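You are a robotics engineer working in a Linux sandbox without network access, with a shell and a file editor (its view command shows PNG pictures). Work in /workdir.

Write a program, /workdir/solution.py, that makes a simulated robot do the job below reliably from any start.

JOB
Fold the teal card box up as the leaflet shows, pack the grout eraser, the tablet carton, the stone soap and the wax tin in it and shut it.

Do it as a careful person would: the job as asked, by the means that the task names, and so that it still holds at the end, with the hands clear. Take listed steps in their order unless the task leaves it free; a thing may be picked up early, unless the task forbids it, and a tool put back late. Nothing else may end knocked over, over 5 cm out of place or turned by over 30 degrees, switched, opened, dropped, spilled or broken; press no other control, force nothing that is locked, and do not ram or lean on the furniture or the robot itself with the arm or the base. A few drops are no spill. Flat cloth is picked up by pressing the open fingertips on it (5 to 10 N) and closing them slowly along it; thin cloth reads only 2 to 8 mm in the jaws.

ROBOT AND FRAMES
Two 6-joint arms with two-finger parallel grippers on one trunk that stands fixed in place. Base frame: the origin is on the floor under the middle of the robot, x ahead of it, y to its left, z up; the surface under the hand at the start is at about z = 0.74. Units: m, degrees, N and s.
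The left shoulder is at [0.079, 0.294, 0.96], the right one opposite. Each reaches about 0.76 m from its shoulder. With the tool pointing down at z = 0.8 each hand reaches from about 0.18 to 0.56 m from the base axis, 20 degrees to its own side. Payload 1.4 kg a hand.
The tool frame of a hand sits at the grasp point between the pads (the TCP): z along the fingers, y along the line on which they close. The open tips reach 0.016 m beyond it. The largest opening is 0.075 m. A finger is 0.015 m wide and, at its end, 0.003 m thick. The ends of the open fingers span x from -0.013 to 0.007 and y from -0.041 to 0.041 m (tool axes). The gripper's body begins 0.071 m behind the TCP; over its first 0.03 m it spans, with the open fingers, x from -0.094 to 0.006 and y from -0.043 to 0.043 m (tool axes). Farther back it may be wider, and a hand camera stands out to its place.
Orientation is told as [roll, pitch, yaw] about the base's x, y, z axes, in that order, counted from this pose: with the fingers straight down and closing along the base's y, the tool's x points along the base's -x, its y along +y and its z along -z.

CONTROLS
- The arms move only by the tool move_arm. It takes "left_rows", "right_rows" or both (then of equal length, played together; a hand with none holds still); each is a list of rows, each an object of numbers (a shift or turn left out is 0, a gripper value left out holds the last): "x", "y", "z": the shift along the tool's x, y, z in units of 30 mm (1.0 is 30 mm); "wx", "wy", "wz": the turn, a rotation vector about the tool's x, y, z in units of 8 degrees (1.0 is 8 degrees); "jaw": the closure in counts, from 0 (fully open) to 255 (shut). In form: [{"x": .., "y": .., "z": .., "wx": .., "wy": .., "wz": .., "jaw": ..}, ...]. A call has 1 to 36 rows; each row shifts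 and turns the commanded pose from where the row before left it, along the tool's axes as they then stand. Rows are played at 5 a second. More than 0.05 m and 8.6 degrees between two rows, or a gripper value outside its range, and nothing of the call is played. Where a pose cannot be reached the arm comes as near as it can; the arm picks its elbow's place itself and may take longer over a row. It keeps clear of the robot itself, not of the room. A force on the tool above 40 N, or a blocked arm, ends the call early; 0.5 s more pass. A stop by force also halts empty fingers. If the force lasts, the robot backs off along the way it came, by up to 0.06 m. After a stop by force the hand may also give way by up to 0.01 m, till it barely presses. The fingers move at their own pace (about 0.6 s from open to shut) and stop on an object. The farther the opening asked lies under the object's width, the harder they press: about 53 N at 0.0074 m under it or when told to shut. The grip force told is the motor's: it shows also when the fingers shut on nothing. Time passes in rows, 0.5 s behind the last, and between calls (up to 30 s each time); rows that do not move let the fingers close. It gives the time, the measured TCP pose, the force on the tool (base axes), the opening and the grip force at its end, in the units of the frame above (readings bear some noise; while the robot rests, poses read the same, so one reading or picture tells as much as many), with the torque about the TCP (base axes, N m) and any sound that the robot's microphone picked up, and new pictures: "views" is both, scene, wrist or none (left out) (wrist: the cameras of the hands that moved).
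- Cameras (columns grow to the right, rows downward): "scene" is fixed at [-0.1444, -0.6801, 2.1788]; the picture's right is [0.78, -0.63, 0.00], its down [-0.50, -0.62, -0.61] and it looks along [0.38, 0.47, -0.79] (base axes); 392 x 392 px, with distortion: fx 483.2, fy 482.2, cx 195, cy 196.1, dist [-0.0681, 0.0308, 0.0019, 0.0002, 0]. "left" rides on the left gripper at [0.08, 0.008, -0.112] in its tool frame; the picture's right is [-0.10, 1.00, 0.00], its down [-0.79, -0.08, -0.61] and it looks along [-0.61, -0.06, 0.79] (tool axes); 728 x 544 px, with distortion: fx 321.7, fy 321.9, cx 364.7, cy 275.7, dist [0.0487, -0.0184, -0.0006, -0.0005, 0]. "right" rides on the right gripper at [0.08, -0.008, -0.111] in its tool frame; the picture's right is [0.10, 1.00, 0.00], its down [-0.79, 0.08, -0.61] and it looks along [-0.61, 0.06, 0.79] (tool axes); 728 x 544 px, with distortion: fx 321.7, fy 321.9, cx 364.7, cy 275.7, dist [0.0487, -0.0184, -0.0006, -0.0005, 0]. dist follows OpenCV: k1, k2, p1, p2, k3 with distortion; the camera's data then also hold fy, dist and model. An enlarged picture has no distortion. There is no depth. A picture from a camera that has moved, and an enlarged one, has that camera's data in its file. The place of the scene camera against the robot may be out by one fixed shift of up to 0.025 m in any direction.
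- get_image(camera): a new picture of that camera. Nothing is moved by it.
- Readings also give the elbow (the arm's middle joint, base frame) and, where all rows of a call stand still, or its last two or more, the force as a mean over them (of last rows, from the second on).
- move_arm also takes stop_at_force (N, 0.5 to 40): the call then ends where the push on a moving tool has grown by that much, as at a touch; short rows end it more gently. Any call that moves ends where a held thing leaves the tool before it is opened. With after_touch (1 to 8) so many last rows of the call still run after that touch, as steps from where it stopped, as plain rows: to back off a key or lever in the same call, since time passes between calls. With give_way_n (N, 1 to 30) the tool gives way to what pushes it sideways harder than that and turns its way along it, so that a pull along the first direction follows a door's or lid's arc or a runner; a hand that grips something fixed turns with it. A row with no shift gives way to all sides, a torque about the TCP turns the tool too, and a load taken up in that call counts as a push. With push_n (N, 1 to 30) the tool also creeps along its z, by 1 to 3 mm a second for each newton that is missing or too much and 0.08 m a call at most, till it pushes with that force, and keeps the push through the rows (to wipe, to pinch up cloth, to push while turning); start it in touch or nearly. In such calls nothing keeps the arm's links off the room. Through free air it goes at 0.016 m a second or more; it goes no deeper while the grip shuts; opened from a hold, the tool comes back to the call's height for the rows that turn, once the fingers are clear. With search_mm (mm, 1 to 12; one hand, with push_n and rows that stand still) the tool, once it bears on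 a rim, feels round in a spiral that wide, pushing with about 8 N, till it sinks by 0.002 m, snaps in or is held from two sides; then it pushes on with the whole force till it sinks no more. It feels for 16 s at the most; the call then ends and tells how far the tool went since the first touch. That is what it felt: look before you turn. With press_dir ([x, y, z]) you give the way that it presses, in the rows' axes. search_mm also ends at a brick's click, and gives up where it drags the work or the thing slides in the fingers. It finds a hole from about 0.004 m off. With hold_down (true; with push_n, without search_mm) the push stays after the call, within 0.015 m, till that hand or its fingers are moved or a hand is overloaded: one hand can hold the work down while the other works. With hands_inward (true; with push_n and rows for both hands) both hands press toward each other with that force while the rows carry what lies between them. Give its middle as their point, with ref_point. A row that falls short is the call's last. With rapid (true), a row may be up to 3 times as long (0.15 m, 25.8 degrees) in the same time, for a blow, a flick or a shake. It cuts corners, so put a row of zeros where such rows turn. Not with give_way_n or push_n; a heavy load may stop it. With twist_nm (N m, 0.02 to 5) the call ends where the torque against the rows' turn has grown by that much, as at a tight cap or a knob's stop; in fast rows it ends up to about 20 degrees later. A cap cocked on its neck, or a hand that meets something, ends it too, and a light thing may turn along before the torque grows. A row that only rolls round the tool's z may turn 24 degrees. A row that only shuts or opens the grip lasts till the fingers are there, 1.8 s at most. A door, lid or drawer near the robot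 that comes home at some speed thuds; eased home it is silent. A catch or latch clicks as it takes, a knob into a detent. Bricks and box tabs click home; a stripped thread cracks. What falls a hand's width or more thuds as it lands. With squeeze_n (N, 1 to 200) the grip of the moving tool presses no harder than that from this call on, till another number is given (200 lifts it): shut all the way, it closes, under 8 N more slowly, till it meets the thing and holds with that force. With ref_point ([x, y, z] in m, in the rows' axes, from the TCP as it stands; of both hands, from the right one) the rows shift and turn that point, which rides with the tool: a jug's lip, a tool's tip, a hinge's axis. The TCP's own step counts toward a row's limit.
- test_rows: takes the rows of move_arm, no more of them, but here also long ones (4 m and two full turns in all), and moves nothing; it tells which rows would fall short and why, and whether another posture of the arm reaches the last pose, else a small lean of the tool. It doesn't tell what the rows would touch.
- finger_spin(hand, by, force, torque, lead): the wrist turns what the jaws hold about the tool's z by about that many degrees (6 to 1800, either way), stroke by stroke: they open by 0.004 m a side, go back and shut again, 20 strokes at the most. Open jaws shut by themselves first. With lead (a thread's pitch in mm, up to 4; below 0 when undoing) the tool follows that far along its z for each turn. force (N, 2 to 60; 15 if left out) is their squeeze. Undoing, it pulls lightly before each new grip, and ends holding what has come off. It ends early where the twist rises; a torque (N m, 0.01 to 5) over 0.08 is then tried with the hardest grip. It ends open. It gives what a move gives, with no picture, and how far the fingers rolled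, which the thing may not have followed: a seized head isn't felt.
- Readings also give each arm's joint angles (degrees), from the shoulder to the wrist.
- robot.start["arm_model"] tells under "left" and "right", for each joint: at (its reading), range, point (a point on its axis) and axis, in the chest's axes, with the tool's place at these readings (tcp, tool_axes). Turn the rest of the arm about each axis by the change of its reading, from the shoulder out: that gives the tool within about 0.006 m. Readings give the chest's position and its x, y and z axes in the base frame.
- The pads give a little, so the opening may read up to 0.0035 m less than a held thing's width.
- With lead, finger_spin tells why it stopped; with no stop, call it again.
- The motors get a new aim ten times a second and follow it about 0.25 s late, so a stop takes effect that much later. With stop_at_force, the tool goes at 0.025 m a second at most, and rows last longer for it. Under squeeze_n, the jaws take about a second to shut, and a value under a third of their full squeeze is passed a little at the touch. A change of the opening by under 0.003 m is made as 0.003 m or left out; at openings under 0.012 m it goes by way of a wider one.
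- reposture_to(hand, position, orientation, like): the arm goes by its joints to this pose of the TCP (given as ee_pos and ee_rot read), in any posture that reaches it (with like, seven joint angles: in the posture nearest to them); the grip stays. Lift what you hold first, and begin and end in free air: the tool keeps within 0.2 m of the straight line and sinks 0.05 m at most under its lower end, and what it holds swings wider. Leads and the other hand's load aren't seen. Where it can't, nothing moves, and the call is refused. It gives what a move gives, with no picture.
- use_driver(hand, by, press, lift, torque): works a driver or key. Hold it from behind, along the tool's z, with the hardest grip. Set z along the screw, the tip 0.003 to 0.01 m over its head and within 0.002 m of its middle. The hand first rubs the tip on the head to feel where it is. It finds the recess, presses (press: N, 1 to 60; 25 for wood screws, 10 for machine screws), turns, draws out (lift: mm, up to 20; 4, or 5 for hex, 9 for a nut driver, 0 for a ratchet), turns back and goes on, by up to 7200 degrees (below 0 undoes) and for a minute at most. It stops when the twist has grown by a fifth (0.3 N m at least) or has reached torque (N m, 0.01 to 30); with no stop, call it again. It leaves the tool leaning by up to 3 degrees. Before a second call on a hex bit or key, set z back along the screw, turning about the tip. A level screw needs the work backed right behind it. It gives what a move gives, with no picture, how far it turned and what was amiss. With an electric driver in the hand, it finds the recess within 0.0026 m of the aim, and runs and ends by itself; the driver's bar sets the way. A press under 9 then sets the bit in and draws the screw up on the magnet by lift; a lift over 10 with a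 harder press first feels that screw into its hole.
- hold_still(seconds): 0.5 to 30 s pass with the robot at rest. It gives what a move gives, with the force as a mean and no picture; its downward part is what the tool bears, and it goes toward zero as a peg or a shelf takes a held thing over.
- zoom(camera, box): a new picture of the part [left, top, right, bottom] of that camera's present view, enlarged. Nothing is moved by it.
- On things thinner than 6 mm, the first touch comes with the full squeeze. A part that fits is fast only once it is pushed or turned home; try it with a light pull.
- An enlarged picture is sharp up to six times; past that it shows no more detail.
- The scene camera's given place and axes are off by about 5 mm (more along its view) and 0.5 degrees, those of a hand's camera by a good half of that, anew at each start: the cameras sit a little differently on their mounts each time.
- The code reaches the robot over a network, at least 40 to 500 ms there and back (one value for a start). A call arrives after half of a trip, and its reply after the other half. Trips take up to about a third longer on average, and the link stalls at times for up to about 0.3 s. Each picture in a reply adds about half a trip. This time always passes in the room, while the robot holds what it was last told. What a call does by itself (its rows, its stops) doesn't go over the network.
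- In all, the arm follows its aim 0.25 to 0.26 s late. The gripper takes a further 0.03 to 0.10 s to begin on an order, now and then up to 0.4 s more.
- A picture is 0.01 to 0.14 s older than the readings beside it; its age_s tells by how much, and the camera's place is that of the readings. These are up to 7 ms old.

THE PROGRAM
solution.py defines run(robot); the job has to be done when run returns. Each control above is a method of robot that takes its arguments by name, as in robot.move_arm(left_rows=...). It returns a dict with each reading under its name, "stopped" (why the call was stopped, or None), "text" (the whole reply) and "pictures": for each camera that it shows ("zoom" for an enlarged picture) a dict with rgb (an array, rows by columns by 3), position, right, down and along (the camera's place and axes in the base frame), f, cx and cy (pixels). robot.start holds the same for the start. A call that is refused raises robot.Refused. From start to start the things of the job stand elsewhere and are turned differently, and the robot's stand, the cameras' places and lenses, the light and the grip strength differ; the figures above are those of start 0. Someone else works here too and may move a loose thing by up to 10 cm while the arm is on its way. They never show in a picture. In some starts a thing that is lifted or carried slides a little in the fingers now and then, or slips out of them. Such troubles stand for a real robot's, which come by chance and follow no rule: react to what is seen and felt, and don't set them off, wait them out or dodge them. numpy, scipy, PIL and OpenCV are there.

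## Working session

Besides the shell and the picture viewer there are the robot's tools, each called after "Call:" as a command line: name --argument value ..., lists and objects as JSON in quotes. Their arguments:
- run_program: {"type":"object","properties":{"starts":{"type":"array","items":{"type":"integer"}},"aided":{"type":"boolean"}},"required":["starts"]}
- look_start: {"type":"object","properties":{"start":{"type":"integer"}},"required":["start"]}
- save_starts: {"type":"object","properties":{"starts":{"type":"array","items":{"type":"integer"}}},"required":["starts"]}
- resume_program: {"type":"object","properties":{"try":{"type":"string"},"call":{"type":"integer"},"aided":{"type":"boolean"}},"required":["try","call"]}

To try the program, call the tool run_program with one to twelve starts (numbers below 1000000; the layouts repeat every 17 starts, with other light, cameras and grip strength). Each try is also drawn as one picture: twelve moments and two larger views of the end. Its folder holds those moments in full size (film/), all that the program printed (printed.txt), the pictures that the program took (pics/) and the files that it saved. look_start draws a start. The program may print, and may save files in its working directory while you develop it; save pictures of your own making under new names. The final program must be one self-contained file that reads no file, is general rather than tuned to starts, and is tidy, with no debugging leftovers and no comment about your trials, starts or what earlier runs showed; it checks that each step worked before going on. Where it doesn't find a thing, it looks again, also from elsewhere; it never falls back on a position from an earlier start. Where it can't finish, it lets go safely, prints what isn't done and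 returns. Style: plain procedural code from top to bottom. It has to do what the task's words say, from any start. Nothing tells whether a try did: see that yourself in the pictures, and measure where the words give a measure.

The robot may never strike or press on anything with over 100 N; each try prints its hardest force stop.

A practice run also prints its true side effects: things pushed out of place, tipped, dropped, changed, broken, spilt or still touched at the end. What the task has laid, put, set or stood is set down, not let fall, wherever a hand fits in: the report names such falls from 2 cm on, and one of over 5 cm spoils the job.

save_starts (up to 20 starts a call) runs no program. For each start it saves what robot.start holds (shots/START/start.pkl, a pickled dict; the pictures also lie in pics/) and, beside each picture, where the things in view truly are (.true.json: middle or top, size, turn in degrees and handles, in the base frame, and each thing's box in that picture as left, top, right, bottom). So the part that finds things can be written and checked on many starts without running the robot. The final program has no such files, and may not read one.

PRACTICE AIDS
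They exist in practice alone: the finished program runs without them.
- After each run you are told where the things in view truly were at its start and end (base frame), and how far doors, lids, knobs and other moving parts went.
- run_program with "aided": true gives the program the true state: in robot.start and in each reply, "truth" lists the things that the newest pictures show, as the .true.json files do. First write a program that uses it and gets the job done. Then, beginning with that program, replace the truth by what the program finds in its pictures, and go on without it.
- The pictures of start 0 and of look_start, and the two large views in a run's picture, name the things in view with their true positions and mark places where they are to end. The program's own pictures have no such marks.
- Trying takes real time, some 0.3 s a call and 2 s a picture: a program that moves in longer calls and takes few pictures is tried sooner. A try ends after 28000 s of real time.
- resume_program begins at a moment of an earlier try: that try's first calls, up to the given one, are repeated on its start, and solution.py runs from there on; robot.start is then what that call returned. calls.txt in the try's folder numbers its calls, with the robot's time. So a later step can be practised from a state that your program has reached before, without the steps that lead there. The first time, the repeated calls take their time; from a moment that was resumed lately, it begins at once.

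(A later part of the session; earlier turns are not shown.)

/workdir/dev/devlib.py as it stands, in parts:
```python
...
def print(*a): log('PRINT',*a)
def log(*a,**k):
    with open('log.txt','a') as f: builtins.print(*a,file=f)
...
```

```bash
cd /workdir; tail -32 runs/052_start113/log.txt | cut -c1-230; echo; grep -E "PRINT|VISIONFAIL|TEXT" runs/052_*/log.txt | grep -v "click" | sed 's/runs.052_start//; s/.log.txt//' | cut -c1-170 | grep -v "TEXT.*left the tool" | head -70
```

```text
PRINT Trouble with folding the flap: stopped in row 10 (left hand): the held thing left the tool; the commanded pose is now the measured one.
333 back_off l [-18 212 113] e[0 0 0] r[0 0 0] F[1 0 -1] w38 g0 | box -3,1,-1 z0 t0 back:36 wing-:93 flap:4 wing+:92 | 
334 back_off l [-18 212 125] e[-2 0 0] r[0 0 0] F[0 1 0] w38 g0 | box -3,1,-1 z0 t0 back:36 wing-:93 flap:4 wing+:92 | 
335 back_off l [-27 222 158] e[0 0 1] r[0 0 0] F[-2 0 -1] w38 g0 | box -3,1,-1 z0 t0 back:37 wing-:93 flap:4 wing+:92 | 
336 back_off l [-27 222 218] e[-1 0 0] r[0 0 0] F[0 -1 -2] w38 g0 | box -3,1,-1 z0 t0 back:37 wing-:93 flap:4 wing+:92 | 
  SURVEY [345. 139.] -2 box -3,1,-1 z0 t0 back:37 wing-:93 flap:4 wing+:92 | err 1.3,-0.8,0.3  sh 0.46 t 841.9 n 340
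   TEXT stopped in row 9 (left hand): the held thing left the tool; the commanded pose is now the measured one
342 bend l [-18 227 19] e[-1 -23 106] r[-37 0 0] F[-1 -1 0] w10 g3 | box 2,7,-1 z0 t0 back:41 wing-:93 lid:3 flap:16 wing+:92 | 
PRINT Trouble with folding the flap: stopped in row 9 (left hand): the held thing left the tool; the commanded pose is now the measured one.
343 back_off l [-19 204 125] e[0 0 0] r[0 0 0] F[0 0 -1] w38 g0 | box 2,7,-1 z0 t0 back:40 wing-:93 flap:9 wing+:92 | 
344 back_off l [-19 204 137] e[0 0 1] r[0 0 0] F[1 1 -1] w38 g0 | box 2,7,-1 z0 t0 back:41 wing-:93 flap:9 wing+:92 | 
345 back_off l [-28 212 169] e[0 -1 1] r[0 0 0] F[1 -1 -1] w38 g0 | box 2,6,-1 z0 t0 back:37 wing-:93 flap:9 wing+:92 | 
346 back_off l [-28 212 229] e[0 0 1] r[0 0 0] F[0 0 -2] w38 g0 | box 2,6,-1 z0 t0 back:37 wing-:93 flap:9 wing+:92 | 
  SURVEY [346. 146.] -3 box 2,6,-1 z0 t0 back:37 wing-:93 flap:9 wing+:92 | err 1.6,-0.6,-0.4  sh 0.53 t 857.3 n 350
   TEXT stopped in row 9 (left hand): the held thing left the tool; the commanded pose is now the measured one
352 bend l [-18 227 19] e[0 -23 105] r[-36 0 0] F[1 0 -1] w10 g3 | box -2,6,-1 z0 t0 back:41 wing-:93 lid:2 flap:18 wing+:92 | 
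PRINT Trouble with folding the flap: stopped in row 9 (left hand): the held thing left the tool; the commanded pose is now the measured one.
353 back_off l [-18 204 124] e[0 0 0] r[0 0 0] F[0 -1 0] w38 g0 | box -2,6,-1 z0 t0 back:40 wing-:93 flap:9 wing+:92 | 
354 back_off l [-18 204 136] e[0 1 1] r[0 0 0] F[0 0 -1] w38 g0 | box -2,6,-1 z0 t0 back:41 wing-:93 flap:9 wing+:92 | 
355 back_off l [-27 211 169] e[1 0 2] r[0 0 0] F[-1 -1 -1] w38 g0 | box -2,5,-0 z0 t0 back:37 wing-:93 flap:9 wing+:92 | 
356 back_off l [-27 211 229] e[1 0 2] r[0 0 0] F[0 -1 -1] w38 g0 | box -2,5,-0 z0 t0 back:37 wing-:93 flap:9 wing+:92 | 
  SURVEY [343. 152.] -3 box -2,5,-0 z0 t0 back:37 wing-:93 flap:9 wing+:92 | err 2.3,-0.7,0.6  sh 0.48 t 872.4 n 360
   TEXT stopped in row 9 (left hand): the held thing left the tool; the commanded pose is now the measured one
362 bend l [-18 227 19] e[-1 -24 106] r[-36 0 0] F[0 0 0] w6 g4 | box -2,5,-1 z0 t0 back:40 wing-:93 lid:3 flap:26 wing+:92 | 
PRINT Trouble with folding the flap: stopped in row 9 (left hand): the held thing left the tool; the commanded pose is now the measured one.
363 back_off l [-19 202 125] e[0 0 0] r[0 0 0] F[0 1 0] w34 g0 | box -1,4,-1 z0 t0 back:40 wing-:93 flap:10 wing+:92 | 
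364 back_off l [-19 202 137] e[0 0 1] r[0 0 0] F[1 0 -1] w34 g0 | box -2,3,-0 z0 t0 back:41 wing-:93 flap:10 wing+:92 | 
365 back_off l [-28 209 170] e[1 -1 0] r[0 0 0] F[0 1 -1] w34 g0 | box -2,3,-0 z0 t0 back:37 wing-:93 flap:10 wing+:92 | 
366 back_off l [-28 209 230] e[1 0 1] r[0 0 0] F[0 1 -1] w34 g0 | box -2,3,-0 z0 t0 back:37 wing-:93 flap:10 wing+:92 | 
  SURVEY [339. 156.] -4 box -2,3,-0 z0 t0 back:37 wing-:93 flap:10 wing+:92 | err 1.7,0.4,0.3  sh 0.40,0.53 t 893.8 n 376
PRINT Stopped, as folding the flap didn't succeed. Not done: fold the lid's wings and flap; pack the goods; shut the lid; put the tray back.
END box 2,0,0 z0 t0 back:37 wing-:93 flap:10 wing+:92 t 899.7

102:   TEXT stopped in row 8 (left hand): the force on the tool passed its limit at 40 N (the readings are from after the stop); the commanded pose is now the measured on
102:PRINT Trouble with raising a side: stopped in row 8 (left hand): the force on the tool passed its limit at 40 N (the readings are from after the stop); the commanded 
102:PRINT Trouble with folding a wing: stopped in row 10 (left hand): the held thing left the tool; the commanded pose is now the measured one.
103:   TEXT stopped in row 9 (left hand): the force on the tool passed its limit at 40 N (the readings are from after the stop); the commanded pose is now the measured on
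103:PRINT Trouble with raising a side: stopped in row 9 (left hand): the force on the tool passed its limit at 40 N (the readings are from after the stop); the commanded 
103:PRINT Trouble with folding a wing: stopped in row 10 (left hand): the held thing left the tool; the commanded pose is now the measured one.
103:PRINT Trouble with folding a wing: stopped in row 9 (left hand): the held thing left the tool; the commanded pose is now the measured one.
103:PRINT Trouble with folding a wing: stopped in row 9 (left hand): the held thing left the tool; the commanded pose is now the measured one.
103:PRINT Trouble with folding a wing: stopped in row 9 (left hand): the held thing left the tool; the commanded pose is now the measured one.
103:PRINT Trouble with folding a wing: stopped in row 9 (left hand): the held thing left the tool; the commanded pose is now the measured one.
103:PRINT Trouble with packing the wax tin: the wax tin isn't where it was.
105:PRINT Trouble with folding a wing: stopped in row 10 (left hand): the held thing left the tool; the commanded pose is now the measured one.
105:PRINT Trouble with folding a wing: stopped in row 10 (left hand): the held thing left the tool; the commanded pose is now the measured one.
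105:PRINT Trouble with folding the flap: stopped in row 9 (left hand): the held thing left the tool; the commanded pose is now the measured one.
105:PRINT Trouble with folding the flap: stopped in row 9 (left hand): the held thing left the tool; the commanded pose is now the measured one.
108:PRINT Trouble with folding a wing: stopped in row 10 (left hand): the held thing left the tool; the commanded pose is now the measured one.
109:PRINT Trouble with locking the front wall: stopped in row 1 (right hand): the held thing left the tool; the commanded pose is now the measured one.
109:PRINT Trouble with folding the flap: stopped in row 10 (left hand): the held thing left the tool; the commanded pose is now the measured one.
111:PRINT Trouble with folding a wing: stopped in row 10 (left hand): the held thing left the tool; the commanded pose is now the measured one.
111:PRINT Trouble with folding a wing: stopped in row 9 (left hand): the held thing left the tool; the commanded pose is now the measured one.
111:PRINT Trouble with folding a wing: stopped in row 9 (left hand): the held thing left the tool; the commanded pose is now the measured one.
111:PRINT Trouble with packing the stone soap: stopped in row 4 (right hand): the held thing left the tool; the commanded pose is now the measured one.
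112:   TEXT stopped in row 9 (left hand): the force on the tool passed its limit at 40 N (the readings are from after the stop); the commanded pose is now the measured on
112:PRINT Trouble with raising a side: stopped in row 9 (left hand): the force on the tool passed its limit at 40 N (the readings are from after the stop); the commanded 
113:PRINT Trouble with folding a wing: stopped in row 10 (left hand): the held thing left the tool; the commanded pose is now the measured one.
113:PRINT Trouble with folding a wing: stopped in row 10 (left hand): the held thing left the tool; the commanded pose is now the measured one.
113:PRINT Trouble with folding the flap: stopped in row 10 (left hand): the held thing left the tool; the commanded pose is now the measured one.
113:PRINT Trouble with folding the flap: stopped in row 9 (left hand): the held thing left the tool; the commanded pose is now the measured one.
113:PRINT Trouble with folding the flap: stopped in row 9 (left hand): the held thing left the tool; the commanded pose is now the measured one.
113:PRINT Trouble with folding the flap: stopped in row 9 (left hand): the held thing left the tool; the commanded pose is now the measured one.
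113:PRINT Stopped, as folding the flap didn't succeed. Not done: fold the lid's wings and flap; pack the goods; shut the lid; put the tray back.
114:   TEXT stopped in row 4 (right hand): the force on the tool passed its limit at 40 N (the readings are from after the stop); the commanded pose is now the measured o
114:PRINT Trouble with locking the front wall: stopped in row 4 (right hand): the force on the tool passed its limit at 40 N (the readings are from after the stop); the c
114:PRINT Trouble with folding a wing: stopped in row 10 (left hand): the held thing left the tool; the commanded pose is now the measured one.
114:PRINT Trouble with folding the flap: stopped in row 9 (left hand): the held thing left the tool; the commanded pose is now the measured one.
114:PRINT Trouble with packing the wax tin: stopped in row 4 (right hand): the held thing left the tool; the commanded pose is now the measured one.
115:PRINT Trouble with folding a wing: stopped in row 10 (left hand): the held thing left the tool; the commanded pose is now the measured one.
115:PRINT Trouble with folding a wing: stopped in row 9 (left hand): the held thing left the tool; the commanded pose is now the measured one.
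115:PRINT Trouble with folding the flap: stopped in row 9 (left hand): the held thing left the tool; the commanded pose is now the measured one.
118:PRINT Trouble with folding the flap: stopped in row 9 (left hand): the held thing left the tool; the commanded pose is now the measured one.
```

```bash
cd /workdir; for s in 102 103 105 108 109 111 112 114 115 117 118; do echo "$s $(grep GOODS runs/052_start$s/log.txt | tail -1 | cut -d'|' -f2 | cut -c1-150)"; done; for s in 103 111 114; do echo == $s; grep -B5 -A8 "Trouble with packing" runs/052_start$s/log.txt | cut -d'|' -f1,2 | sed 's/box .*//' | cut -c1-170; done
```

```text
102  eraser[-33. -25.   2.]180t0 carton[-35.  22.   2.]180t0 soap[41. 42.  3.]169t0 tin[ 39. -22.   2.]-147t0 t 969.3 n 406
103  eraser[-35. -27.   2.]-180t0 carton[-36.  24.   2.]-179t0 soap[37. 33.  3.]178t0 tin[ 34. -21.   2.]176t0 t 981.3 n 440
105  eraser[-30. -22.   2.]-0t0 carton[-34.  29.   2.]-0t0 soap[37. 39.  3.]-0t0 tin[ 36. -22.   2.]-12t0 t 995.4 n 444
108  eraser[-33. -27.   2.]0t0 carton[-32.  24.   2.]-1t0 soap[36. 29.  3.]-1t0 tin[ 38. -22.   2.]-11t0 t 917.6 n 394
109  eraser[-32. -24.   2.]-0t0 carton[-35.  25.   2.]-0t0 soap[40. 31.  3.]-1t0 tin[ 36. -22.   2.]36t0 t 952.4 n 407
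111  eraser[-32. -24.   2.]1t0 carton[-39.  23.   2.]-0t0 soap[33. 28.  3.]1t0 tin[ 36. -24.   2.]-159t0 t 909.4 n 416
112  eraser[-35. -25.   2.]-180t0 carton[-32.  25.   2.]-0t0 soap[39. 32.  3.]-180t0 tin[ 34. -22.   2.]51t0 t 959.3 n 388
114  eraser[-38. -22.   2.]-180t0 carton[-38.  27.   2.]179t0 soap[44. 30.  3.]-5t0 tin[ 36. -22.   2.]-124t0 t 1077.7 n 479
115  eraser[-42. -25.   2.]-0t0 carton[-41.  25.   2.]-0t0 soap[38. 34.  3.]-175t0 tin[ 39. -23.   2.]98t0 t 1081.3 n 465
117  eraser[-30. -21.   2.]180t0 carton[-31.  26.   2.]180t0 soap[39. 29.  3.]179t0 tin[ 40. -24.   2.]138t0 t 916.1 n 365
118  eraser[-39. -26.   2.]-1t0 carton[-38.  25.   2.]-1t0 soap[35. 33.  3.]-1t0 tin[ 37. -22.   2.]96t0 t 898.8 n 397
== 103
395 pack r [-36 -24 79] e[1 -3 0] r[0 0 0] F[0 0 -1] w38 g0 | 
  GOODS eraser[ 2. -0.]-0 | eraser[-35. -27.   2.]-180t0 t 917.7 n 396
  SURVEY [354. 139.] -1 
404 aim_at r [220 -241 43] e[-3 1 -4] r[0 0 0] F[5 2 0] w68 g0 | 
  OFFSET wax tin (array([-69.4, -38.8]), 0) true [-68.6 -37.3  -0.5] 0 tilt 0
PRINT Trouble with packing the wax tin: the wax tin isn't where it was.
406 back_off r [220 -241 43] e[-6 -1 -3] r[0 1 0] F[2 0 -1] w75 g0 | 
407 back_off r [220 -241 55] e[3 3 15] r[1 -1 0] F[0 0 0] w75 g0 | 
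408 back_off r [211 -233 88] e[1 0 8] r[0 -1 0] F[5 2 0] w75 g0 | 
409 back_off r [211 -233 148] e[-7 -4 -14] r[0 -1 0] F[3 1 0] w75 g0 | 
  GOODS tin[-3.  1.]0 | tin[ 153. -278.    4.]87t0 t 938.7 n 411
  SURVEY [354. 139.] -1 
419 aim_at r [147 -280 43] e[0 -1 -1] r[0 0 0] F[1 0 1] w68 g0 | 
  OFFSET wax tin (array([-0.6,  0.2]), 0) true [ 2.5 -0.5 -0.5] 0 tilt 0
== 111
  OFFSET stone soap (array([2.1, 2.6]), 3) true [ 2.7 -1.3  0. ] 1 tilt 0
330 pack r [50 -299 35] e[-2 -2 -2] r[0 0 0] F[0 0 1] w62 g0 | 
333 pack r [50 -299 10] e[-1 1 0] r[0 0 1] F[0 0 2] w38 g25 | 
   TEXT stopped in row 4 (right hand): the held thing left the tool; the commanded pose is now the measured one
334 pack r [50 -299 78] e[1 2 2] r[0 0 1] F[1 0 -2] w3 g0 | 
PRINT Trouble with packing the stone soap: stopped in row 4 (right hand): the held thing left the tool; the commanded pose is now the measured one.
335 back_off r [50 -297 80] e[0 0 0] r[0 0 0] F[0 0 0] w32 g0 | 
336 back_off r [50 -297 92] e[1 -1 0] r[0 0 0] F[2 0 -2] w32 g0 | 
337 back_off r [40 -310 123] e[2 0 1] r[0 0 0] F[1 0 -1] w32 g0 | 
338 back_off r [40 -310 183] e[2 0 2] r[0 0 0] F[1 0 -2] w32 g0 | 
  GOODS soap[-3.  1.]-3 | soap[  51. -301.    4.]49t0 t 798.6 n 340
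  SURVEY [367. 132.] 0 
348 aim_at r [48 -300 43] e[-2 0 -1] r[0 0 0] F[-2 0 1] w62 g0 | 
  OFFSET stone soap (array([4.1, 0. ]), 3) true [ 1.8 -2.8  0. ] 3 tilt 0
== 114
  OFFSET wax tin (array([-0.1,  1.8]), 0) true [ 1.   1.  -0.5] 0 tilt 0
436 pack r [-29 -333 35] e[-3 -3 -3] r[0 1 0] F[0 0 1] w68 g0 | 
441 pack r [-29 -333 10] e[-3 -1 -3] r[0 1 0] F[1 1 2] w42 g21 | 
   TEXT stopped in row 4 (right hand): the held thing left the tool; the commanded pose is now the measured one
442 pack r [-29 -333 78] e[1 2 2] r[0 0 0] F[1 0 -1] w31 g0 | 
PRINT Trouble with packing the wax tin: stopped in row 4 (right hand): the held thing left the tool; the commanded pose is now the measured one.
443 back_off r [-28 -331 80] e[0 0 0] r[0 0 0] F[0 -1 0] w59 g0 | 
444 back_off r [-28 -331 92] e[1 1 3] r[0 0 0] F[0 0 -1] w59 g0 | 
445 back_off r [-37 -322 124] e[3 0 2] r[0 -1 0] F[2 1 1] w59 g0 | 
446 back_off r [-37 -322 184] e[1 -1 2] r[0 -1 0] F[-1 0 -2] w59 g0 | 
  GOODS tin[-2.  0.]0 | tin[ -54. -334.    4.]-32t0 t 1031.6 n 448
  SURVEY [356. 137.] -2 
456 aim_at r [-60 -335 43] e[-4 1 -1] r[0 1 0] F[0 0 0] w68 g0 | 
  OFFSET wax tin (array([0.5, 2.3]), 0) true [ 2.1 -0.3 -0.5] 0 tilt 0
```

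```bash
cd /workdir; grep -h -B1 -E "PRINT Trouble with folding (a wing|the flap)" runs/052_*/log.txt | grep bend | cut -c1-150; echo; for s in 102 103 112 114; do grep -B3 -A1 "passed its limit" runs/052_start$s/log.txt | grep -v -E "PRINT|back_off" | head -5| cut -c1-170; done; grep -h -o " sh .* t " runs/052_*/log.txt | tr -d 'sht' | awk -F, '{print NF, $NF}' | sort -k2 -n | head -8; grep -h SURVEY runs/052_*/log.txt | grep -o "err .* sh" | awk '{split($2,a,","); if (a[1]^2+a[2]^2>64 || NF>3) print}' | tr '\n' ';' | cut -c1-2500
```

```text
276 bend l [65 195 10] e[31 -26 71] r[20 110 32] F[0 0 1] w9 g4 | box -3,2,-2 z6 t4 back:32 inner:97 wing-:90 wing+:18 top:82? | 
251 bend l [65 195 10] e[26 -25 71] r[22 113 31] F[-1 1 0] w8 g5 | box -8,-2,-1 z9 t5 back:32 wing-:94 wing+:20 | 
261 bend l [65 195 10] e[30 -34 82] r[24 110 36] F[1 1 -1] w10 g4 | box -3,-5,-2 z7 t4 back:35 wing-:94 wing+:17 | 
271 bend l [65 195 10] e[29 -32 80] r[23 111 36] F[-2 0 -2] w10 g2 | box -5,-3,-2 z7 t4 back:35 wing-:94 wing+:16 | 
281 bend l [65 195 10] e[29 -32 80] r[24 111 36] F[-1 1 -1] w9 g4 | box -3,-3,-2 z6 t4 back:35 wing-:94 wing+:19 | 
299 bend l [65 195 10] e[30 -29 75] r[22 110 34] F[-1 -1 0] w10 g3 | box -3,0,-2 z6 t4 back:34 wing-:94 wing+:17 | 
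274 bend l [-65 195 10] e[-28 -32 77] r[23 -111 -33] F[1 0 -2] w10 g5 | box 12,-5,4 z16 t8 back:33 wing-:13 | 
284 bend l [-65 195 10] e[-29 -34 84] r[24 -110 -37] F[2 -1 -1] w10 g4 | box 8,-0,3 z7 t4 back:36 wing-:14 | 
318 bend l [-18 227 19] e[-1 -13 93] r[-42 0 0] F[-2 -1 0] w13 g1 | box -1,0,-1 z1 t0 back:36 wing-:92 lid:2 flap:9 wing+:92 | 
328 bend l [-18 227 19] e[0 -20 101] r[-38 0 0] F[2 0 -1] w10 g2 | box -0,4,-1 z0 t0 back:39 wing-:92 lid:2 flap:19 wing+:92 | 
255 bend l [-65 195 10] e[-29 -29 78] r[23 -111 -35] F[0 1 0] w10 g2 | box 6,2,3 z7 t4 back:34 inner:97? wing-:14 top:82 | 
295 bend l [-18 227 19] e[-2 -12 90] r[-43 0 0] F[0 0 -1] w7 g5 | box -4,0,-2 z0 t0 back:33 wing-:92 lid:2 flap:22 wing+:92 top:85 | 
252 bend l [65 195 10] e[27 -26 71] r[20 112 31] F[0 2 -1] w10 g4 | box -7,-3,-2 z10 t5 back:32 wing-:93 wing+:15 top:83? | 
262 bend l [65 195 10] e[28 -35 82] r[25 111 36] F[-2 0 -1] w8 g4 | box -6,-1,-3 z7 t5 back:35 wing-:93 lid:2 wing+:20 top:83 | 
272 bend l [65 195 10] e[27 -33 79] r[24 111 36] F[-2 -1 0] w10 g2 | box -6,-2,-2 z6 t3 back:35 wing-:93 wing+:16 top:83 | 
288 bend l [-65 195 10] e[-29 -30 76] r[23 -111 -34] F[3 -1 0] w10 g4 | box 10,-0,3 z6 t4 back:34 wing-:14 | 
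306 bend l [65 195 10] e[29 -26 72] r[21 111 31] F[-1 0 0] w13 g1 | box -8,3,-3 z7 t5 back:32 wing-:93 wing+:8 | 
332 bend l [-18 227 19] e[0 -15 95] r[-41 0 0] F[-1 0 -2] w10 g5 | box -3,1,-1 z0 t0 back:36 wing-:93 lid:2 flap:17 wing+:92 | 
342 bend l [-18 227 19] e[-1 -23 106] r[-37 0 0] F[-1 -1 0] w10 g3 | box 2,7,-1 z0 t0 back:41 wing-:93 lid:3 flap:16 wing+:92 | 
352 bend l [-18 227 19] e[0 -23 105] r[-36 0 0] F[1 0 -1] w10 g3 | box -2,6,-1 z0 t0 back:41 wing-:93 lid:2 flap:18 wing+:92 | 
362 bend l [-18 227 19] e[-1 -24 106] r[-36 0 0] F[0 0 0] w6 g4 | box -2,5,-1 z0 t0 back:40 wing-:93 lid:3 flap:26 wing+:92 | 
318 bend l [65 195 10] e[27 -27 70] r[22 113 32] F[-2 0 -1] w10 g4 | box -6,-1,-2 z8 t4 back:32 wing-:94 wing+:16 top:84? | 
344 bend l [-18 227 19] e[1 -11 91] r[-44 0 0] F[0 1 0] w6 g6 | box -5,1,-1 z1 t0 back:34 wing-:94 lid:2 flap:24 wing+:91 top:84 | 
314 bend l [-65 195 10] e[-32 -32 82] r[24 -111 -36] F[1 -1 -2] w10 g4 | box 10,-0,4 z7 t5 back:35 wing-:12 top:84 | 
324 bend l [-65 195 10] e[-28 -35 81] r[24 -111 -36] F[0 0 -1] w10 g5 | box 9,-3,4 z6 t4 back:35 wing-:15 top:84 | 
358 bend l [-18 227 19] e[0 -13 90] r[-43 0 0] F[1 -1 -1] w8 g4 | box -3,1,-1 z0 t0 back:34 wing-:93 lid:2 flap:23 wing+:92 top:84 | 
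291 bend l [-18 227 19] e[-2 -12 91] r[-43 0 0] F[0 -1 -1] w8 g5 | box -2,1,-1 z0 t0 back:34 wing-:92 lid:2 flap:22 wing+:92 | 

  SURVEY [416. 203.] -112 box -1,1,0 z0 t0 side-:9 be+:-13? fe+:-12? | err 0.2,1.9,0.3 fe++12 be++13 sh 0.57 t 168.8 n 92
94 pry l [-99 0 7] e[0 -1 0] r[0 0 0] F[0 -1 1] w75 g0 | box 0,2,0 z0 t0 side-:9 be+:-13? fe+:-12? | 
97 pry l [-99 0 1] e[-2 0 -2] r[0 0 0] F[-1 1 12] w56 g7 | box 0,2,-1 z0 t0 side-:11 be+:-13? fe+:-12? | 
   TEXT stopped in row 8 (left hand): the force on the tool passed its limit at 40 N (the readings are from after the stop); the commanded pose is now the measured one
98 pry l [-74 0 3] e[-2 -1 -1] r[-1 0 0] F[0 0 0] w46 g0 | box 2,2,0 z0 t0 side-:23 be+:-13? fe+:-12? | 
  SURVEY [374. 308.] -78 box 0,0,-0 z1 t0  | err -0.4,-0.5,-0.0  sh 0.78 t 104.7 n 68
70 pry l [99 0 7] e[-1 -1 0] r[0 0 0] F[0 1 1] w75 g0 | box -0,-0,-0 z1 t0  | 
72 pry l [99 0 1] e[0 -1 0] r[0 0 0] F[1 0 14] w63 g11 | box 2,-1,-0 z0 t0  | 
   TEXT stopped in row 9 (left hand): the force on the tool passed its limit at 40 N (the readings are from after the stop); the commanded pose is now the measured one
73 pry l [67 0 3] e[5 -6 -3] r[-1 -2 0] F[-1 1 1] w38 g0 | box -4,0,-0 z0 t0 side+:24 | 
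  SURVEY [407. 283.] -79 box 0,0,0 z1 t0  | err 0.9,0.5,0.0  sh 0.51 t 129.0 n 80
82 pry l [99 0 7] e[-1 -2 -1] r[0 0 0] F[1 1 0] w75 g0 | box 1,1,0 z1 t0  | 
87 pry l [99 0 1] e[1 -1 -2] r[0 0 0] F[1 2 12] w60 g7 | box -0,1,0 z0 t0  | 
   TEXT stopped in row 9 (left hand): the force on the tool passed its limit at 40 N (the readings are from after the stop); the commanded pose is now the measured one
88 pry l [70 0 3] e[3 -2 -3] r[0 -1 0] F[1 -2 1] w36 g0 | box -6,2,-1 z0 t0 side+:21 | 
214 insist r [10 -43 15] e[0 1 -10] r[0 0 0] F[1 -1 6] w25 g8 | box -0,-1,0 z0 t0 inner:59 be-:-13 be+:-14 top:97 | 
215 pinch_front r [10 -63 14] e[1 1 -7] r[0 0 0] F[5 4 -1] w8 g35 | box -0,-1,0 z0 t0 inner:111 be-:-13 be+:-14 top:69 | 
216 pinch_front r [10 -63 10] e[0 -1 -6] r[0 0 0] F[-1 -1 18] w8 g35 | box -0,-1,0 z0 t0 inner:111 be-:-13 be+:-14 top:69 | 
   TEXT stopped in row 4 (right hand): the force on the tool passed its limit at 40 N (the readings are from after the stop); the commanded pose is now the measured one
217 pinch_front r [10 -62 64] e[-1 -7 -63] r[-1 9 0] F[-2 -3 0] w30 g0 | box 0,-11,-1 z1 t0 be-:-13 be+:-14 top:71 | 
3 0.31  
2 0.34  
2 0.35  
1   0.42  
2 0.42  
2 0.42  
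1   0.43  
1   0.43  
err 0.0,1.5,0.4 fe++13 be++13 sh;err 0.2,1.9,0.3 fe++12 be++13 sh;err -0.3,1.1,-0.1 fe++12 be++13 sh;err 0.7,0.4,0.3 fe++12 be++13 fe-+12 be-+12 sh;err -0.9,-1.6,-0.5 front-5 top+7 sh;err -0.3,-0.2,-0.0 top+59 fe+-15 sh;err -0.5,-0.2,-0.3 be++15 be-+12 sh;err 1.1,-1.6,0.0 fe++11 be++11 sh;err 0.0,-0.3,-0.1 fe++11 be++11 sh;err 1.0,0.3,-0.2 fe++11 be++11 sh;err 2.2,0.9,0.2 fe++11 be++11 fe-+14 be-+15 sh;err -0.9,-1.2,-0.1 top+5 sh;err 0.6,-0.5,0.1 top-31 fe+-13 fe--24 sh;err 0.8,1.3,0.2 flap+5 sh;err -0.5,0.9,-0.0 be++10 be-+6 sh;err 0.9,0.1,0.0 fe++13 be++13 sh;err 1.4,0.3,-0.0 fe++13 be++13 sh;err 0.3,0.7,0.2 fe++13 be++13 sh;err -0.0,0.8,-0.2 fe++13 be++13 fe-+13 be-+14 sh;err -0.3,0.1,0.0 top+6 sh;err -0.3,-1.8,-0.4 top+6 sh;err 1.3,0.9,0.3 front-6 top+34 sh;err 1.8,-1.4,0.1 flap+113 sh;err 0.1,-0.5,0.2 flap+113 sh;err 0.1,-0.0,0.4 flap+113 sh;err -0.1,-0.4,0.3 flap+113 sh;err 0.1,-0.5,0.4 flap+113 sh;err 0.3,-1.0,0.5 flap+113 sh;err 0.3,0.8,0.1 be++11 be-+10 sh;err -0.3,0.4,0.0 be++11 be-+9 sh;err -0.2,-0.0,0.2 be++14 be-+12 sh;err 0.5,0.3,-0.8 fe++13 be++14 sh;err -0.7,-0.8,-0.5 fe++13 be++14 sh;err 0.3,0.5,-0.4 fe++13 be++13 fe-+13 be-+14 sh;err 0.0,0.0,-0.2 top+5 sh;err -1.3,-0.2,-0.7 top+6 sh;err -0.8,-0.4,-0.6 top+65 fe+-15 fe--17 sh;err -1.3,-1.2,-0.9 flap-5 sh;err -0.2,-0.3,-0.2 be++14 be-+15 sh;err 0.2,-0.8,-0.0 fe++13 be++14 sh;err -0.4,0.4,0.2 fe++13 be++14 sh;err 0.9,-0.4,-0.0 fe++13 be++13 sh;err -0.3,-0.2,0.3 fe++13 be++13 fe-+13 be-+14 sh;err -1.7,-0.2,-0.2 fe+-8 sh;err -2.4,0.1,-0.3 top+9 fe+-14 fe--17 sh;err -2.8,1.3,-1.0 be++9 be-+10 sh;err 0.2,-0.4,0.2 fe++12 be++12 sh;err 1.1,0.3,0.1 fe++12 be++12 sh;err 1.0,0.0,0.5 fe++12 be++12 sh;err 2.2,0.4,0.2 fe++11 be++12 fe-+11 be-+12 sh;err -0.5,-0.2,-0.0 top+6 sh;err -0.2,-0.2,0.6 top+80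 fe+-17 fe-+7 sh;err -0.3,1.4,-0.3 lid+5 sh;err 0.3,-0.5,-0.4 flap-5 sh;err -1.4,1.1,0.5 flap-17 be++13 wing++6 be-+11 wing--14 sh;err 7.0,4.5,0.1  sh;err 6.5,5.4,0.5  sh;err 1.2,0.4,-0.5 fe++12 be++12 sh;err 0.3,1.8,-0.3 fe++12 be++12 sh;err -0.3,0.5,-0.2 fe++12 be++12 fe-+14 be-+14 sh;err -1.8,-0.4,-0.4 top+71 fe+-15 sh;err -2.1,1.5,-0.8 back-5 be++8 be-+11 sh;err 0.7,0.3,-0.3 fe++13 be++14 sh;err -0.0,1.8,-0.4 fe++13 be++14 sh;err -0.2,0.8,-0.3 fe++13 be++14 sh;err -0.2,1.1,0.1 fe++13 be++13 sh;err 0.0,0.7,0.1 fe++13 be++13 fe-+13 be-+13 sh;err 0.4,0.9,-0.1 top+64 fe+-17 sh;err 0.6,-0.3,0.4 be-+15 sh;err 0.2,-0.9,0.1 fe++14 be++14 sh;err 0.9,-0.9,-0.6 fe++14 be++14 sh;err 1.6,-1.5,-0.2 fe++14 be++14 sh;er
```

```bash
cd /workdir; f=$(grep -l "flap+113" runs/052_*/log.txt); echo $f; grep -E "SURVEY|PRINT|bend " $f | tail -22 | cut -c1-190; grep -h SURVEY runs/052_*/log.txt | grep -o "err .* sh" | sed -E 's/ (fe|be)[+-][+-][0-9]+//g; s/ top[+-][0-9]+//' | awk '{split($2,a,","); if (a[1]^2+a[2]^2>49 || NF>3) print}' | tr '\n' ';' | cut -c1-1500
```

```text
runs/052_start105/log.txt
  SURVEY [285. 277.] -76 box 2,-7,0 z0 t0 back:35 wing-:92 | err 0.8,1.6,0.5  sh 0.61 t 730.2 n 300
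302 bend l [65 195 10] e[2 -5 -3] r[-1 0 -1] F[0 -4 5] w3 g14 | box 0,9,1 z36 t32 back:32 wing-:92 wing+:155 | 
304 bend l [79 127 140] e[-1 0 1] r[0 0 0] F[0 3 -1] w30 g0 | box -2,-5,1 z0 t0 back:33 wing-:92 wing+:92 | 
  SURVEY [278. 278.] -76 box -2,-5,1 z0 t0 back:33 wing-:92 wing+:92 | err 2.1,-0.2,0.1  sh 0.49 t 778.3 n 308
  SURVEY [369. 135.] -1 box 0,4,1 z0 t0 back:33 wing-:92? wing+:92 | err 1.2,-1.8,0.3  sh 0.57 t 794.8 n 316
318 bend l [-18 227 19] e[-1 -13 93] r[-42 0 0] F[-2 -1 0] w13 g1 | box -1,0,-1 z1 t0 back:36 wing-:92 lid:2 flap:9 wing+:92 | 
PRINT Trouble with folding the flap: stopped in row 9 (left hand): the held thing left the tool; the commanded pose is now the measured one.
  SURVEY [367. 138.] -2 box -1,1,-1 z0 t0 back:36 wing-:92 flap:8 wing+:92 | err 0.8,-0.9,0.1  sh 0.62 t 808.6 n 326
328 bend l [-18 227 19] e[0 -20 101] r[-38 0 0] F[2 0 -1] w10 g2 | box -0,4,-1 z0 t0 back:39 wing-:92 lid:2 flap:19 wing+:92 | 
PRINT Trouble with folding the flap: stopped in row 9 (left hand): the held thing left the tool; the commanded pose is now the measured one.
  SURVEY [366. 143.] -3 box -0,4,-1 z0 t0 back:38 wing-:92 flap:9 wing+:92 | err -0.1,-1.5,-0.4  sh 0.56 t 822.4 n 336
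338 bend l [-18 227 19] e[-7 -1 -6] r[0 1 1] F[-1 1 0] w3 g11 | box 1,6,2 z37 t33 back:33 wing-:92 flap:112 wing+:92 | 
340 bend l [-18 176 182] e[0 0 1] r[0 0 0] F[-2 1 -3] w30 g0 | box 3,-2,1 z0 t0 back:37 wing-:92 flap:59 wing+:92 | 
  SURVEY [369. 142.] -2 box 3,-2,1 z0 t0 back:37 wing-:92 flap:59 wing+:92 | err 1.8,-1.4,0.1 flap+113 sh 0.54 t 845.9 n 344
  SURVEY [370. 130.] 9 box 1,-1,1 z0 t0 back:36 wing-:92 flap:59? wing+:92? | err 0.1,-0.5,0.2 flap+113 sh 0.51 t 860.7 n 352
  SURVEY [370. 130.] 9 box 0,-0,0 z0 t0 back:36 wing-:92 flap:59? wing+:92? | err 0.1,-0.0,0.4 flap+113 sh 0.54 t 894.4 n 375
  SURVEY [370. 130.] 9 box 0,-0,0 z0 t0 back:36 wing-:92? flap:59? wing+:92 | err -0.1,-0.4,0.3 flap+113 sh 0.55 t 924.2 n 394
  SURVEY [370. 130.] 9 box -0,-0,0 z0 t0 back:36 wing-:92? flap:59? wing+:92? | err 0.1,-0.5,0.4 flap+113 sh 0.59 t 957.7 n 417
  SURVEY [371. 128.] 9 box 1,-3,0 z0 t0 back:36 wing-:92? flap:59? wing+:92? | err 0.3,-1.0,0.5 flap+113 sh 0.54 t 991.0 n 440
  SURVEY [370. 131.] 9 box -0,2,0 z0 t0 back:87 wing-:92 lid:94 flap:86 wing+:92 | err 0.3,0.8,0.1 be++11 be-+10 sh 0.46 t 1041.0 n 463
  SURVEY [361. 190.] 9 box 1,0,0 z0 t0 back:87? wing-:92 lid:94 flap:86 wing+:92 | err -0.3,0.4,0.0 be++11 be-+9 sh 0.42,0.47 t 1062.6 n 477
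  SURVEY [351. 250.] 9 box -1,1,0 z0 t0 back:87? wing-:92 lid:94 flap:86 wing+:92 | err -0.2,-0.0,0.2 be++14 be-+12 sh 0.38,0.44 t 1089.5 n 491
err -0.9,-1.6,-0.5 front-5 sh;err 0.8,1.3,0.2 flap+5 sh;err 1.3,0.9,0.3 front-6 sh;err 1.8,-1.4,0.1 flap+113 sh;err 0.1,-0.5,0.2 flap+113 sh;err 0.1,-0.0,0.4 flap+113 sh;err -0.1,-0.4,0.3 flap+113 sh;err 0.1,-0.5,0.4 flap+113 sh;err 0.3,-1.0,0.5 flap+113 sh;err -1.3,-1.2,-0.9 flap-5 sh;err -0.3,1.4,-0.3 lid+5 sh;err 0.3,-0.5,-0.4 flap-5 sh;err -1.4,1.1,0.5 flap-17 wing++6 wing--14 sh;err 7.0,4.5,0.1  sh;err 6.5,5.4,0.5  sh;err -2.1,1.5,-0.8 back-5 sh;err -0.2,-2.0,-0.4 flap+52 sh;err -0.3,-1.3,-0.5 flap+53 sh;err -0.5,-1.9,-0.5 flap+54 sh;err -0.1,-1.5,-0.5 flap+54 sh;err -0.4,-1.7,-0.5 flap+54 sh;err -0.3,-0.8,0.3 flap+54 sh;err -1.8,1.0,-0.3 flap-15 sh;err 0.6,-0.2,0.7 flap+52 sh;err -0.1,0.4,0.6 flap+54 sh;err -0.2,0.6,0.5 flap+54 sh;err 0.2,-0.5,0.6 flap+54 sh;err 0.2,-0.1,0.7 flap+56 sh;err -1.3,-1.7,0.6 flap-5 sh;err -0.1,-0.0,-0.2 front-5 sh;
```

```bash
cd /workdir; cat > dev/seq.py <<'EOF'
import sys,re,glob
for d in sorted(glob.glob(f'runs/{sys.argv[1]}_*')):
    out=[]; cur=[]
    for l in open(d+'/log.txt'):
        m=re.match(r'\d+ (\w+) ',l)
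        if m and m[1] not in cur and m[1] not in('lift_off','hold_down','let_go','carry','take','both','insist','aim_at'): cur.append(m[1])
        if 'SURVEY' in l:
            k=cur[0] if cur else '-'; k={'shift_box':'mv','drag':'dr','turn_ear':'EAR','start_front':'SF','lock_front':'LOCK','raise_back':'BACK','lower_lid':'LID','pack':'pk','bend':'b','pry':'p'}.get(k,k)
            out.append(k+('!' if 'back_off' in cur else '')+('+'+str(sum(1 for _ in [0])) if 'pinch_again' in cur else '')+('*'*(l.split(' sh ')[-1].count(','))) ); cur=[]
    print(d[-3:],' '.join(out))
EOF
python3 dev/seq.py 052; grep -h " bend l" runs/052_*/log.txt | grep -o " w[0-9]* g[0-9]*" | sort | uniq -c | sort -k1 -n -r | head -14 | tr '\n' ';'; grep -E "SURVEY|PRINT|lower_lid|press_lid|tuck|both" runs/052_start117/log.txt | tail -16 | cut -c1-200
```

```text
102 - p b p p! b mv mv EAR SF mv LOCK EAR EAR mv BACK mv b b! b mv b pk pk pk pk LID
103 dr dr - p! b p p b mv EAR SF mv LOCK EAR BACK mv b b! b! b! b! mv b! b mv b pk pk pk back_off! pk LID
105 slide_tray dr dr dr dr dr - p b mv p b mv mv EAR SF mv LOCK EAR BACK mv b! b! b b mv b! b! b mv pk pk pk pk LID push_box_aside* push_box_aside*
108 dr* dr dr - p p b p b mv EAR SF mv LOCK EAR BACK mv b! b* b mv b pk pk pk pk LID
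109 dr dr dr dr - p b p mv b mv EAR SF mv LOCK! LOCK EAR BACK mv b b mv b! b pk pk pk pk LID
111 - p p b p p b mv EAR SF mv LOCK EAR BACK mv b b! b! b! b mv b pk pk! pk pk pk LID*
112 dr* dr* - p! b p b* mv EAR EAR SF mv LOCK EAR BACK mv b b mv b pk pk pk pk LID
113 dr dr - p b p p p b* mv EAR SF SF mv LOCK EAR* BACK mv* b! b b! b mv b! b! b! b!*
114 dr dr dr dr dr dr - p b mv p b mv mv EAR SF mv mv LOCK! LOCK mv EAR BACK mv b b! b mv b! b pk pk pk pk! pk LID
115 dr dr dr dr dr dr dr dr dr dr dr dr - p p b p p b mv EAR SF mv LOCK EAR BACK mv b! b! b b mv b! b pk pk pk pk LID*
117 dr dr - p p b p b mv EAR SF mv LOCK EAR BACK mv b b mv b pk pk pk pk LID**
118 slide_tray - p p b p p b mv EAR SF mv mv LOCK EAR BACK mv b b mv b! b pk pk pk pk LID*
     58  w30 g0;      6  w3 g10;      6  w10 g4;      5  w3 g56;      5  w3 g53;      4  w3 g60;      4  w10 g2;      3  w3 g52;      3  w3 g12;      3  w3 g11;      3  w10 g5;      3  w10 g3;      2  w9 g4;      2  w8 g5;  SURVEY [296. 315.] -93 box -7,-2,-2 z0 t0 back:31 wing-:94 wing+:90 | err -0.3,1.4,-0.1  sh 0.55 t 720.4 n 256
  SURVEY [364. 135.] -1 box 3,4,-0 z0 t0 back:31 wing-:94 wing+:90? | err -0.3,-1.2,-0.2  sh 0.62 t 738.2 n 264
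  SURVEY [363. 136.] -1 box -1,-0,-0 z0 t0 back:33 wing-:94 flap:61 wing+:90 | err -0.2,-0.2,-0.3  sh 0.63 t 763.3 n 272
  SURVEY [363. 136.] -1 box -0,-0,-0 z0 t0 back:33 wing-:94 flap:61? wing+:90? | err -0.3,-0.1,-0.3  sh 0.62 t 798.9 n 293
  SURVEY [363. 136.] -1 box -0,-0,-0 z0 t0 back:33 wing-:94? flap:61? wing+:90 | err -0.5,-0.2,-0.2  sh 0.66 t 838.5 n 317
  SURVEY [363. 136.] -1 box -0,-0,-0 z0 t0 back:33 wing-:94? flap:61? wing+:90? | err -0.4,-0.4,-0.3  sh 0.64 t 875.3 n 339
  SURVEY [363. 136.] 0 box -0,-0,1 z0 t0 back:33 wing-:94? flap:61? wing+:90? | err -0.7,0.1,0.2  sh 0.62 t 913.4 n 363
368 lower_lid r [0 -70 29] e[3 5 3] r[1 0 0] F[0 -1 1] w0 g39 | box -1,4,0 z0 t0 back:33? wing-:94? flap:61 wing+:90? | 
370 lower_lid l [0 13 78] e[-2 6 -7] r[3 0 0] F[0 3 4] w42 g0 | box -1,4,0 z0 t0 back:91 wing-:94? lid:64 flap:61 wing+:90? | 
371 tuck_flap r [0 -56 88] e[-1 0 -4] r[0 0 0] F[-2 -3 2] w0 g38 | box -1,4,0 z0 t0 back:90 wing-:94 lid:64 flap:75 wing+:90? | 
372 tuck_flap l [0 13 78] e[-2 5 -6] r[3 0 0] F[-2 4 2] w42 g0 | box -1,4,0 z0 t0 back:91 wing-:94 lid:64 flap:76 wing+:90? | 
374 both [ 0.  6. 62.] e[-3.  6. -5.] [  0. -49.  50.] e[ 0. -0.  1.] | box -1,4,0 z0 t0 back:90 wing-:94? lid:80 flap:111 wing+:90? | 
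375 both [ 0.  5. 54.] e[-2.  7. -6.] [  0. -75.  54.] e[-1. -0. -4.] | box -2,3,0 z0 t0 back:90 wing-:94? lid:90 flap:90 wing+:90? | 
376 tuck_flap r [0 -110 100] e[-2 -1 -4] r[0 0 0] F[2 1 -1] w0 g39 | box -2,3,0 z0 t0 back:90 wing-:94 lid:90 flap:90 wing+:90 | 
378 press_lid l [0 5 48] e[-3 6 -5] r[2 0 0] F[-2 2 13] w42 g0 | box -2,3,0 z0 t0 back:90 wing-:94 lid:93 flap:87 wing+:90 | 
  SURVEY [362. 139.] 0 box -2,3,0 z0 t0 back:90 wing-:94 lid:94 flap:87 wing+:90 | err 1.1,-1.1,180.0 be++22 be-+22 sh 0.42,0.33,0.31 t 1001.2 n 403
```

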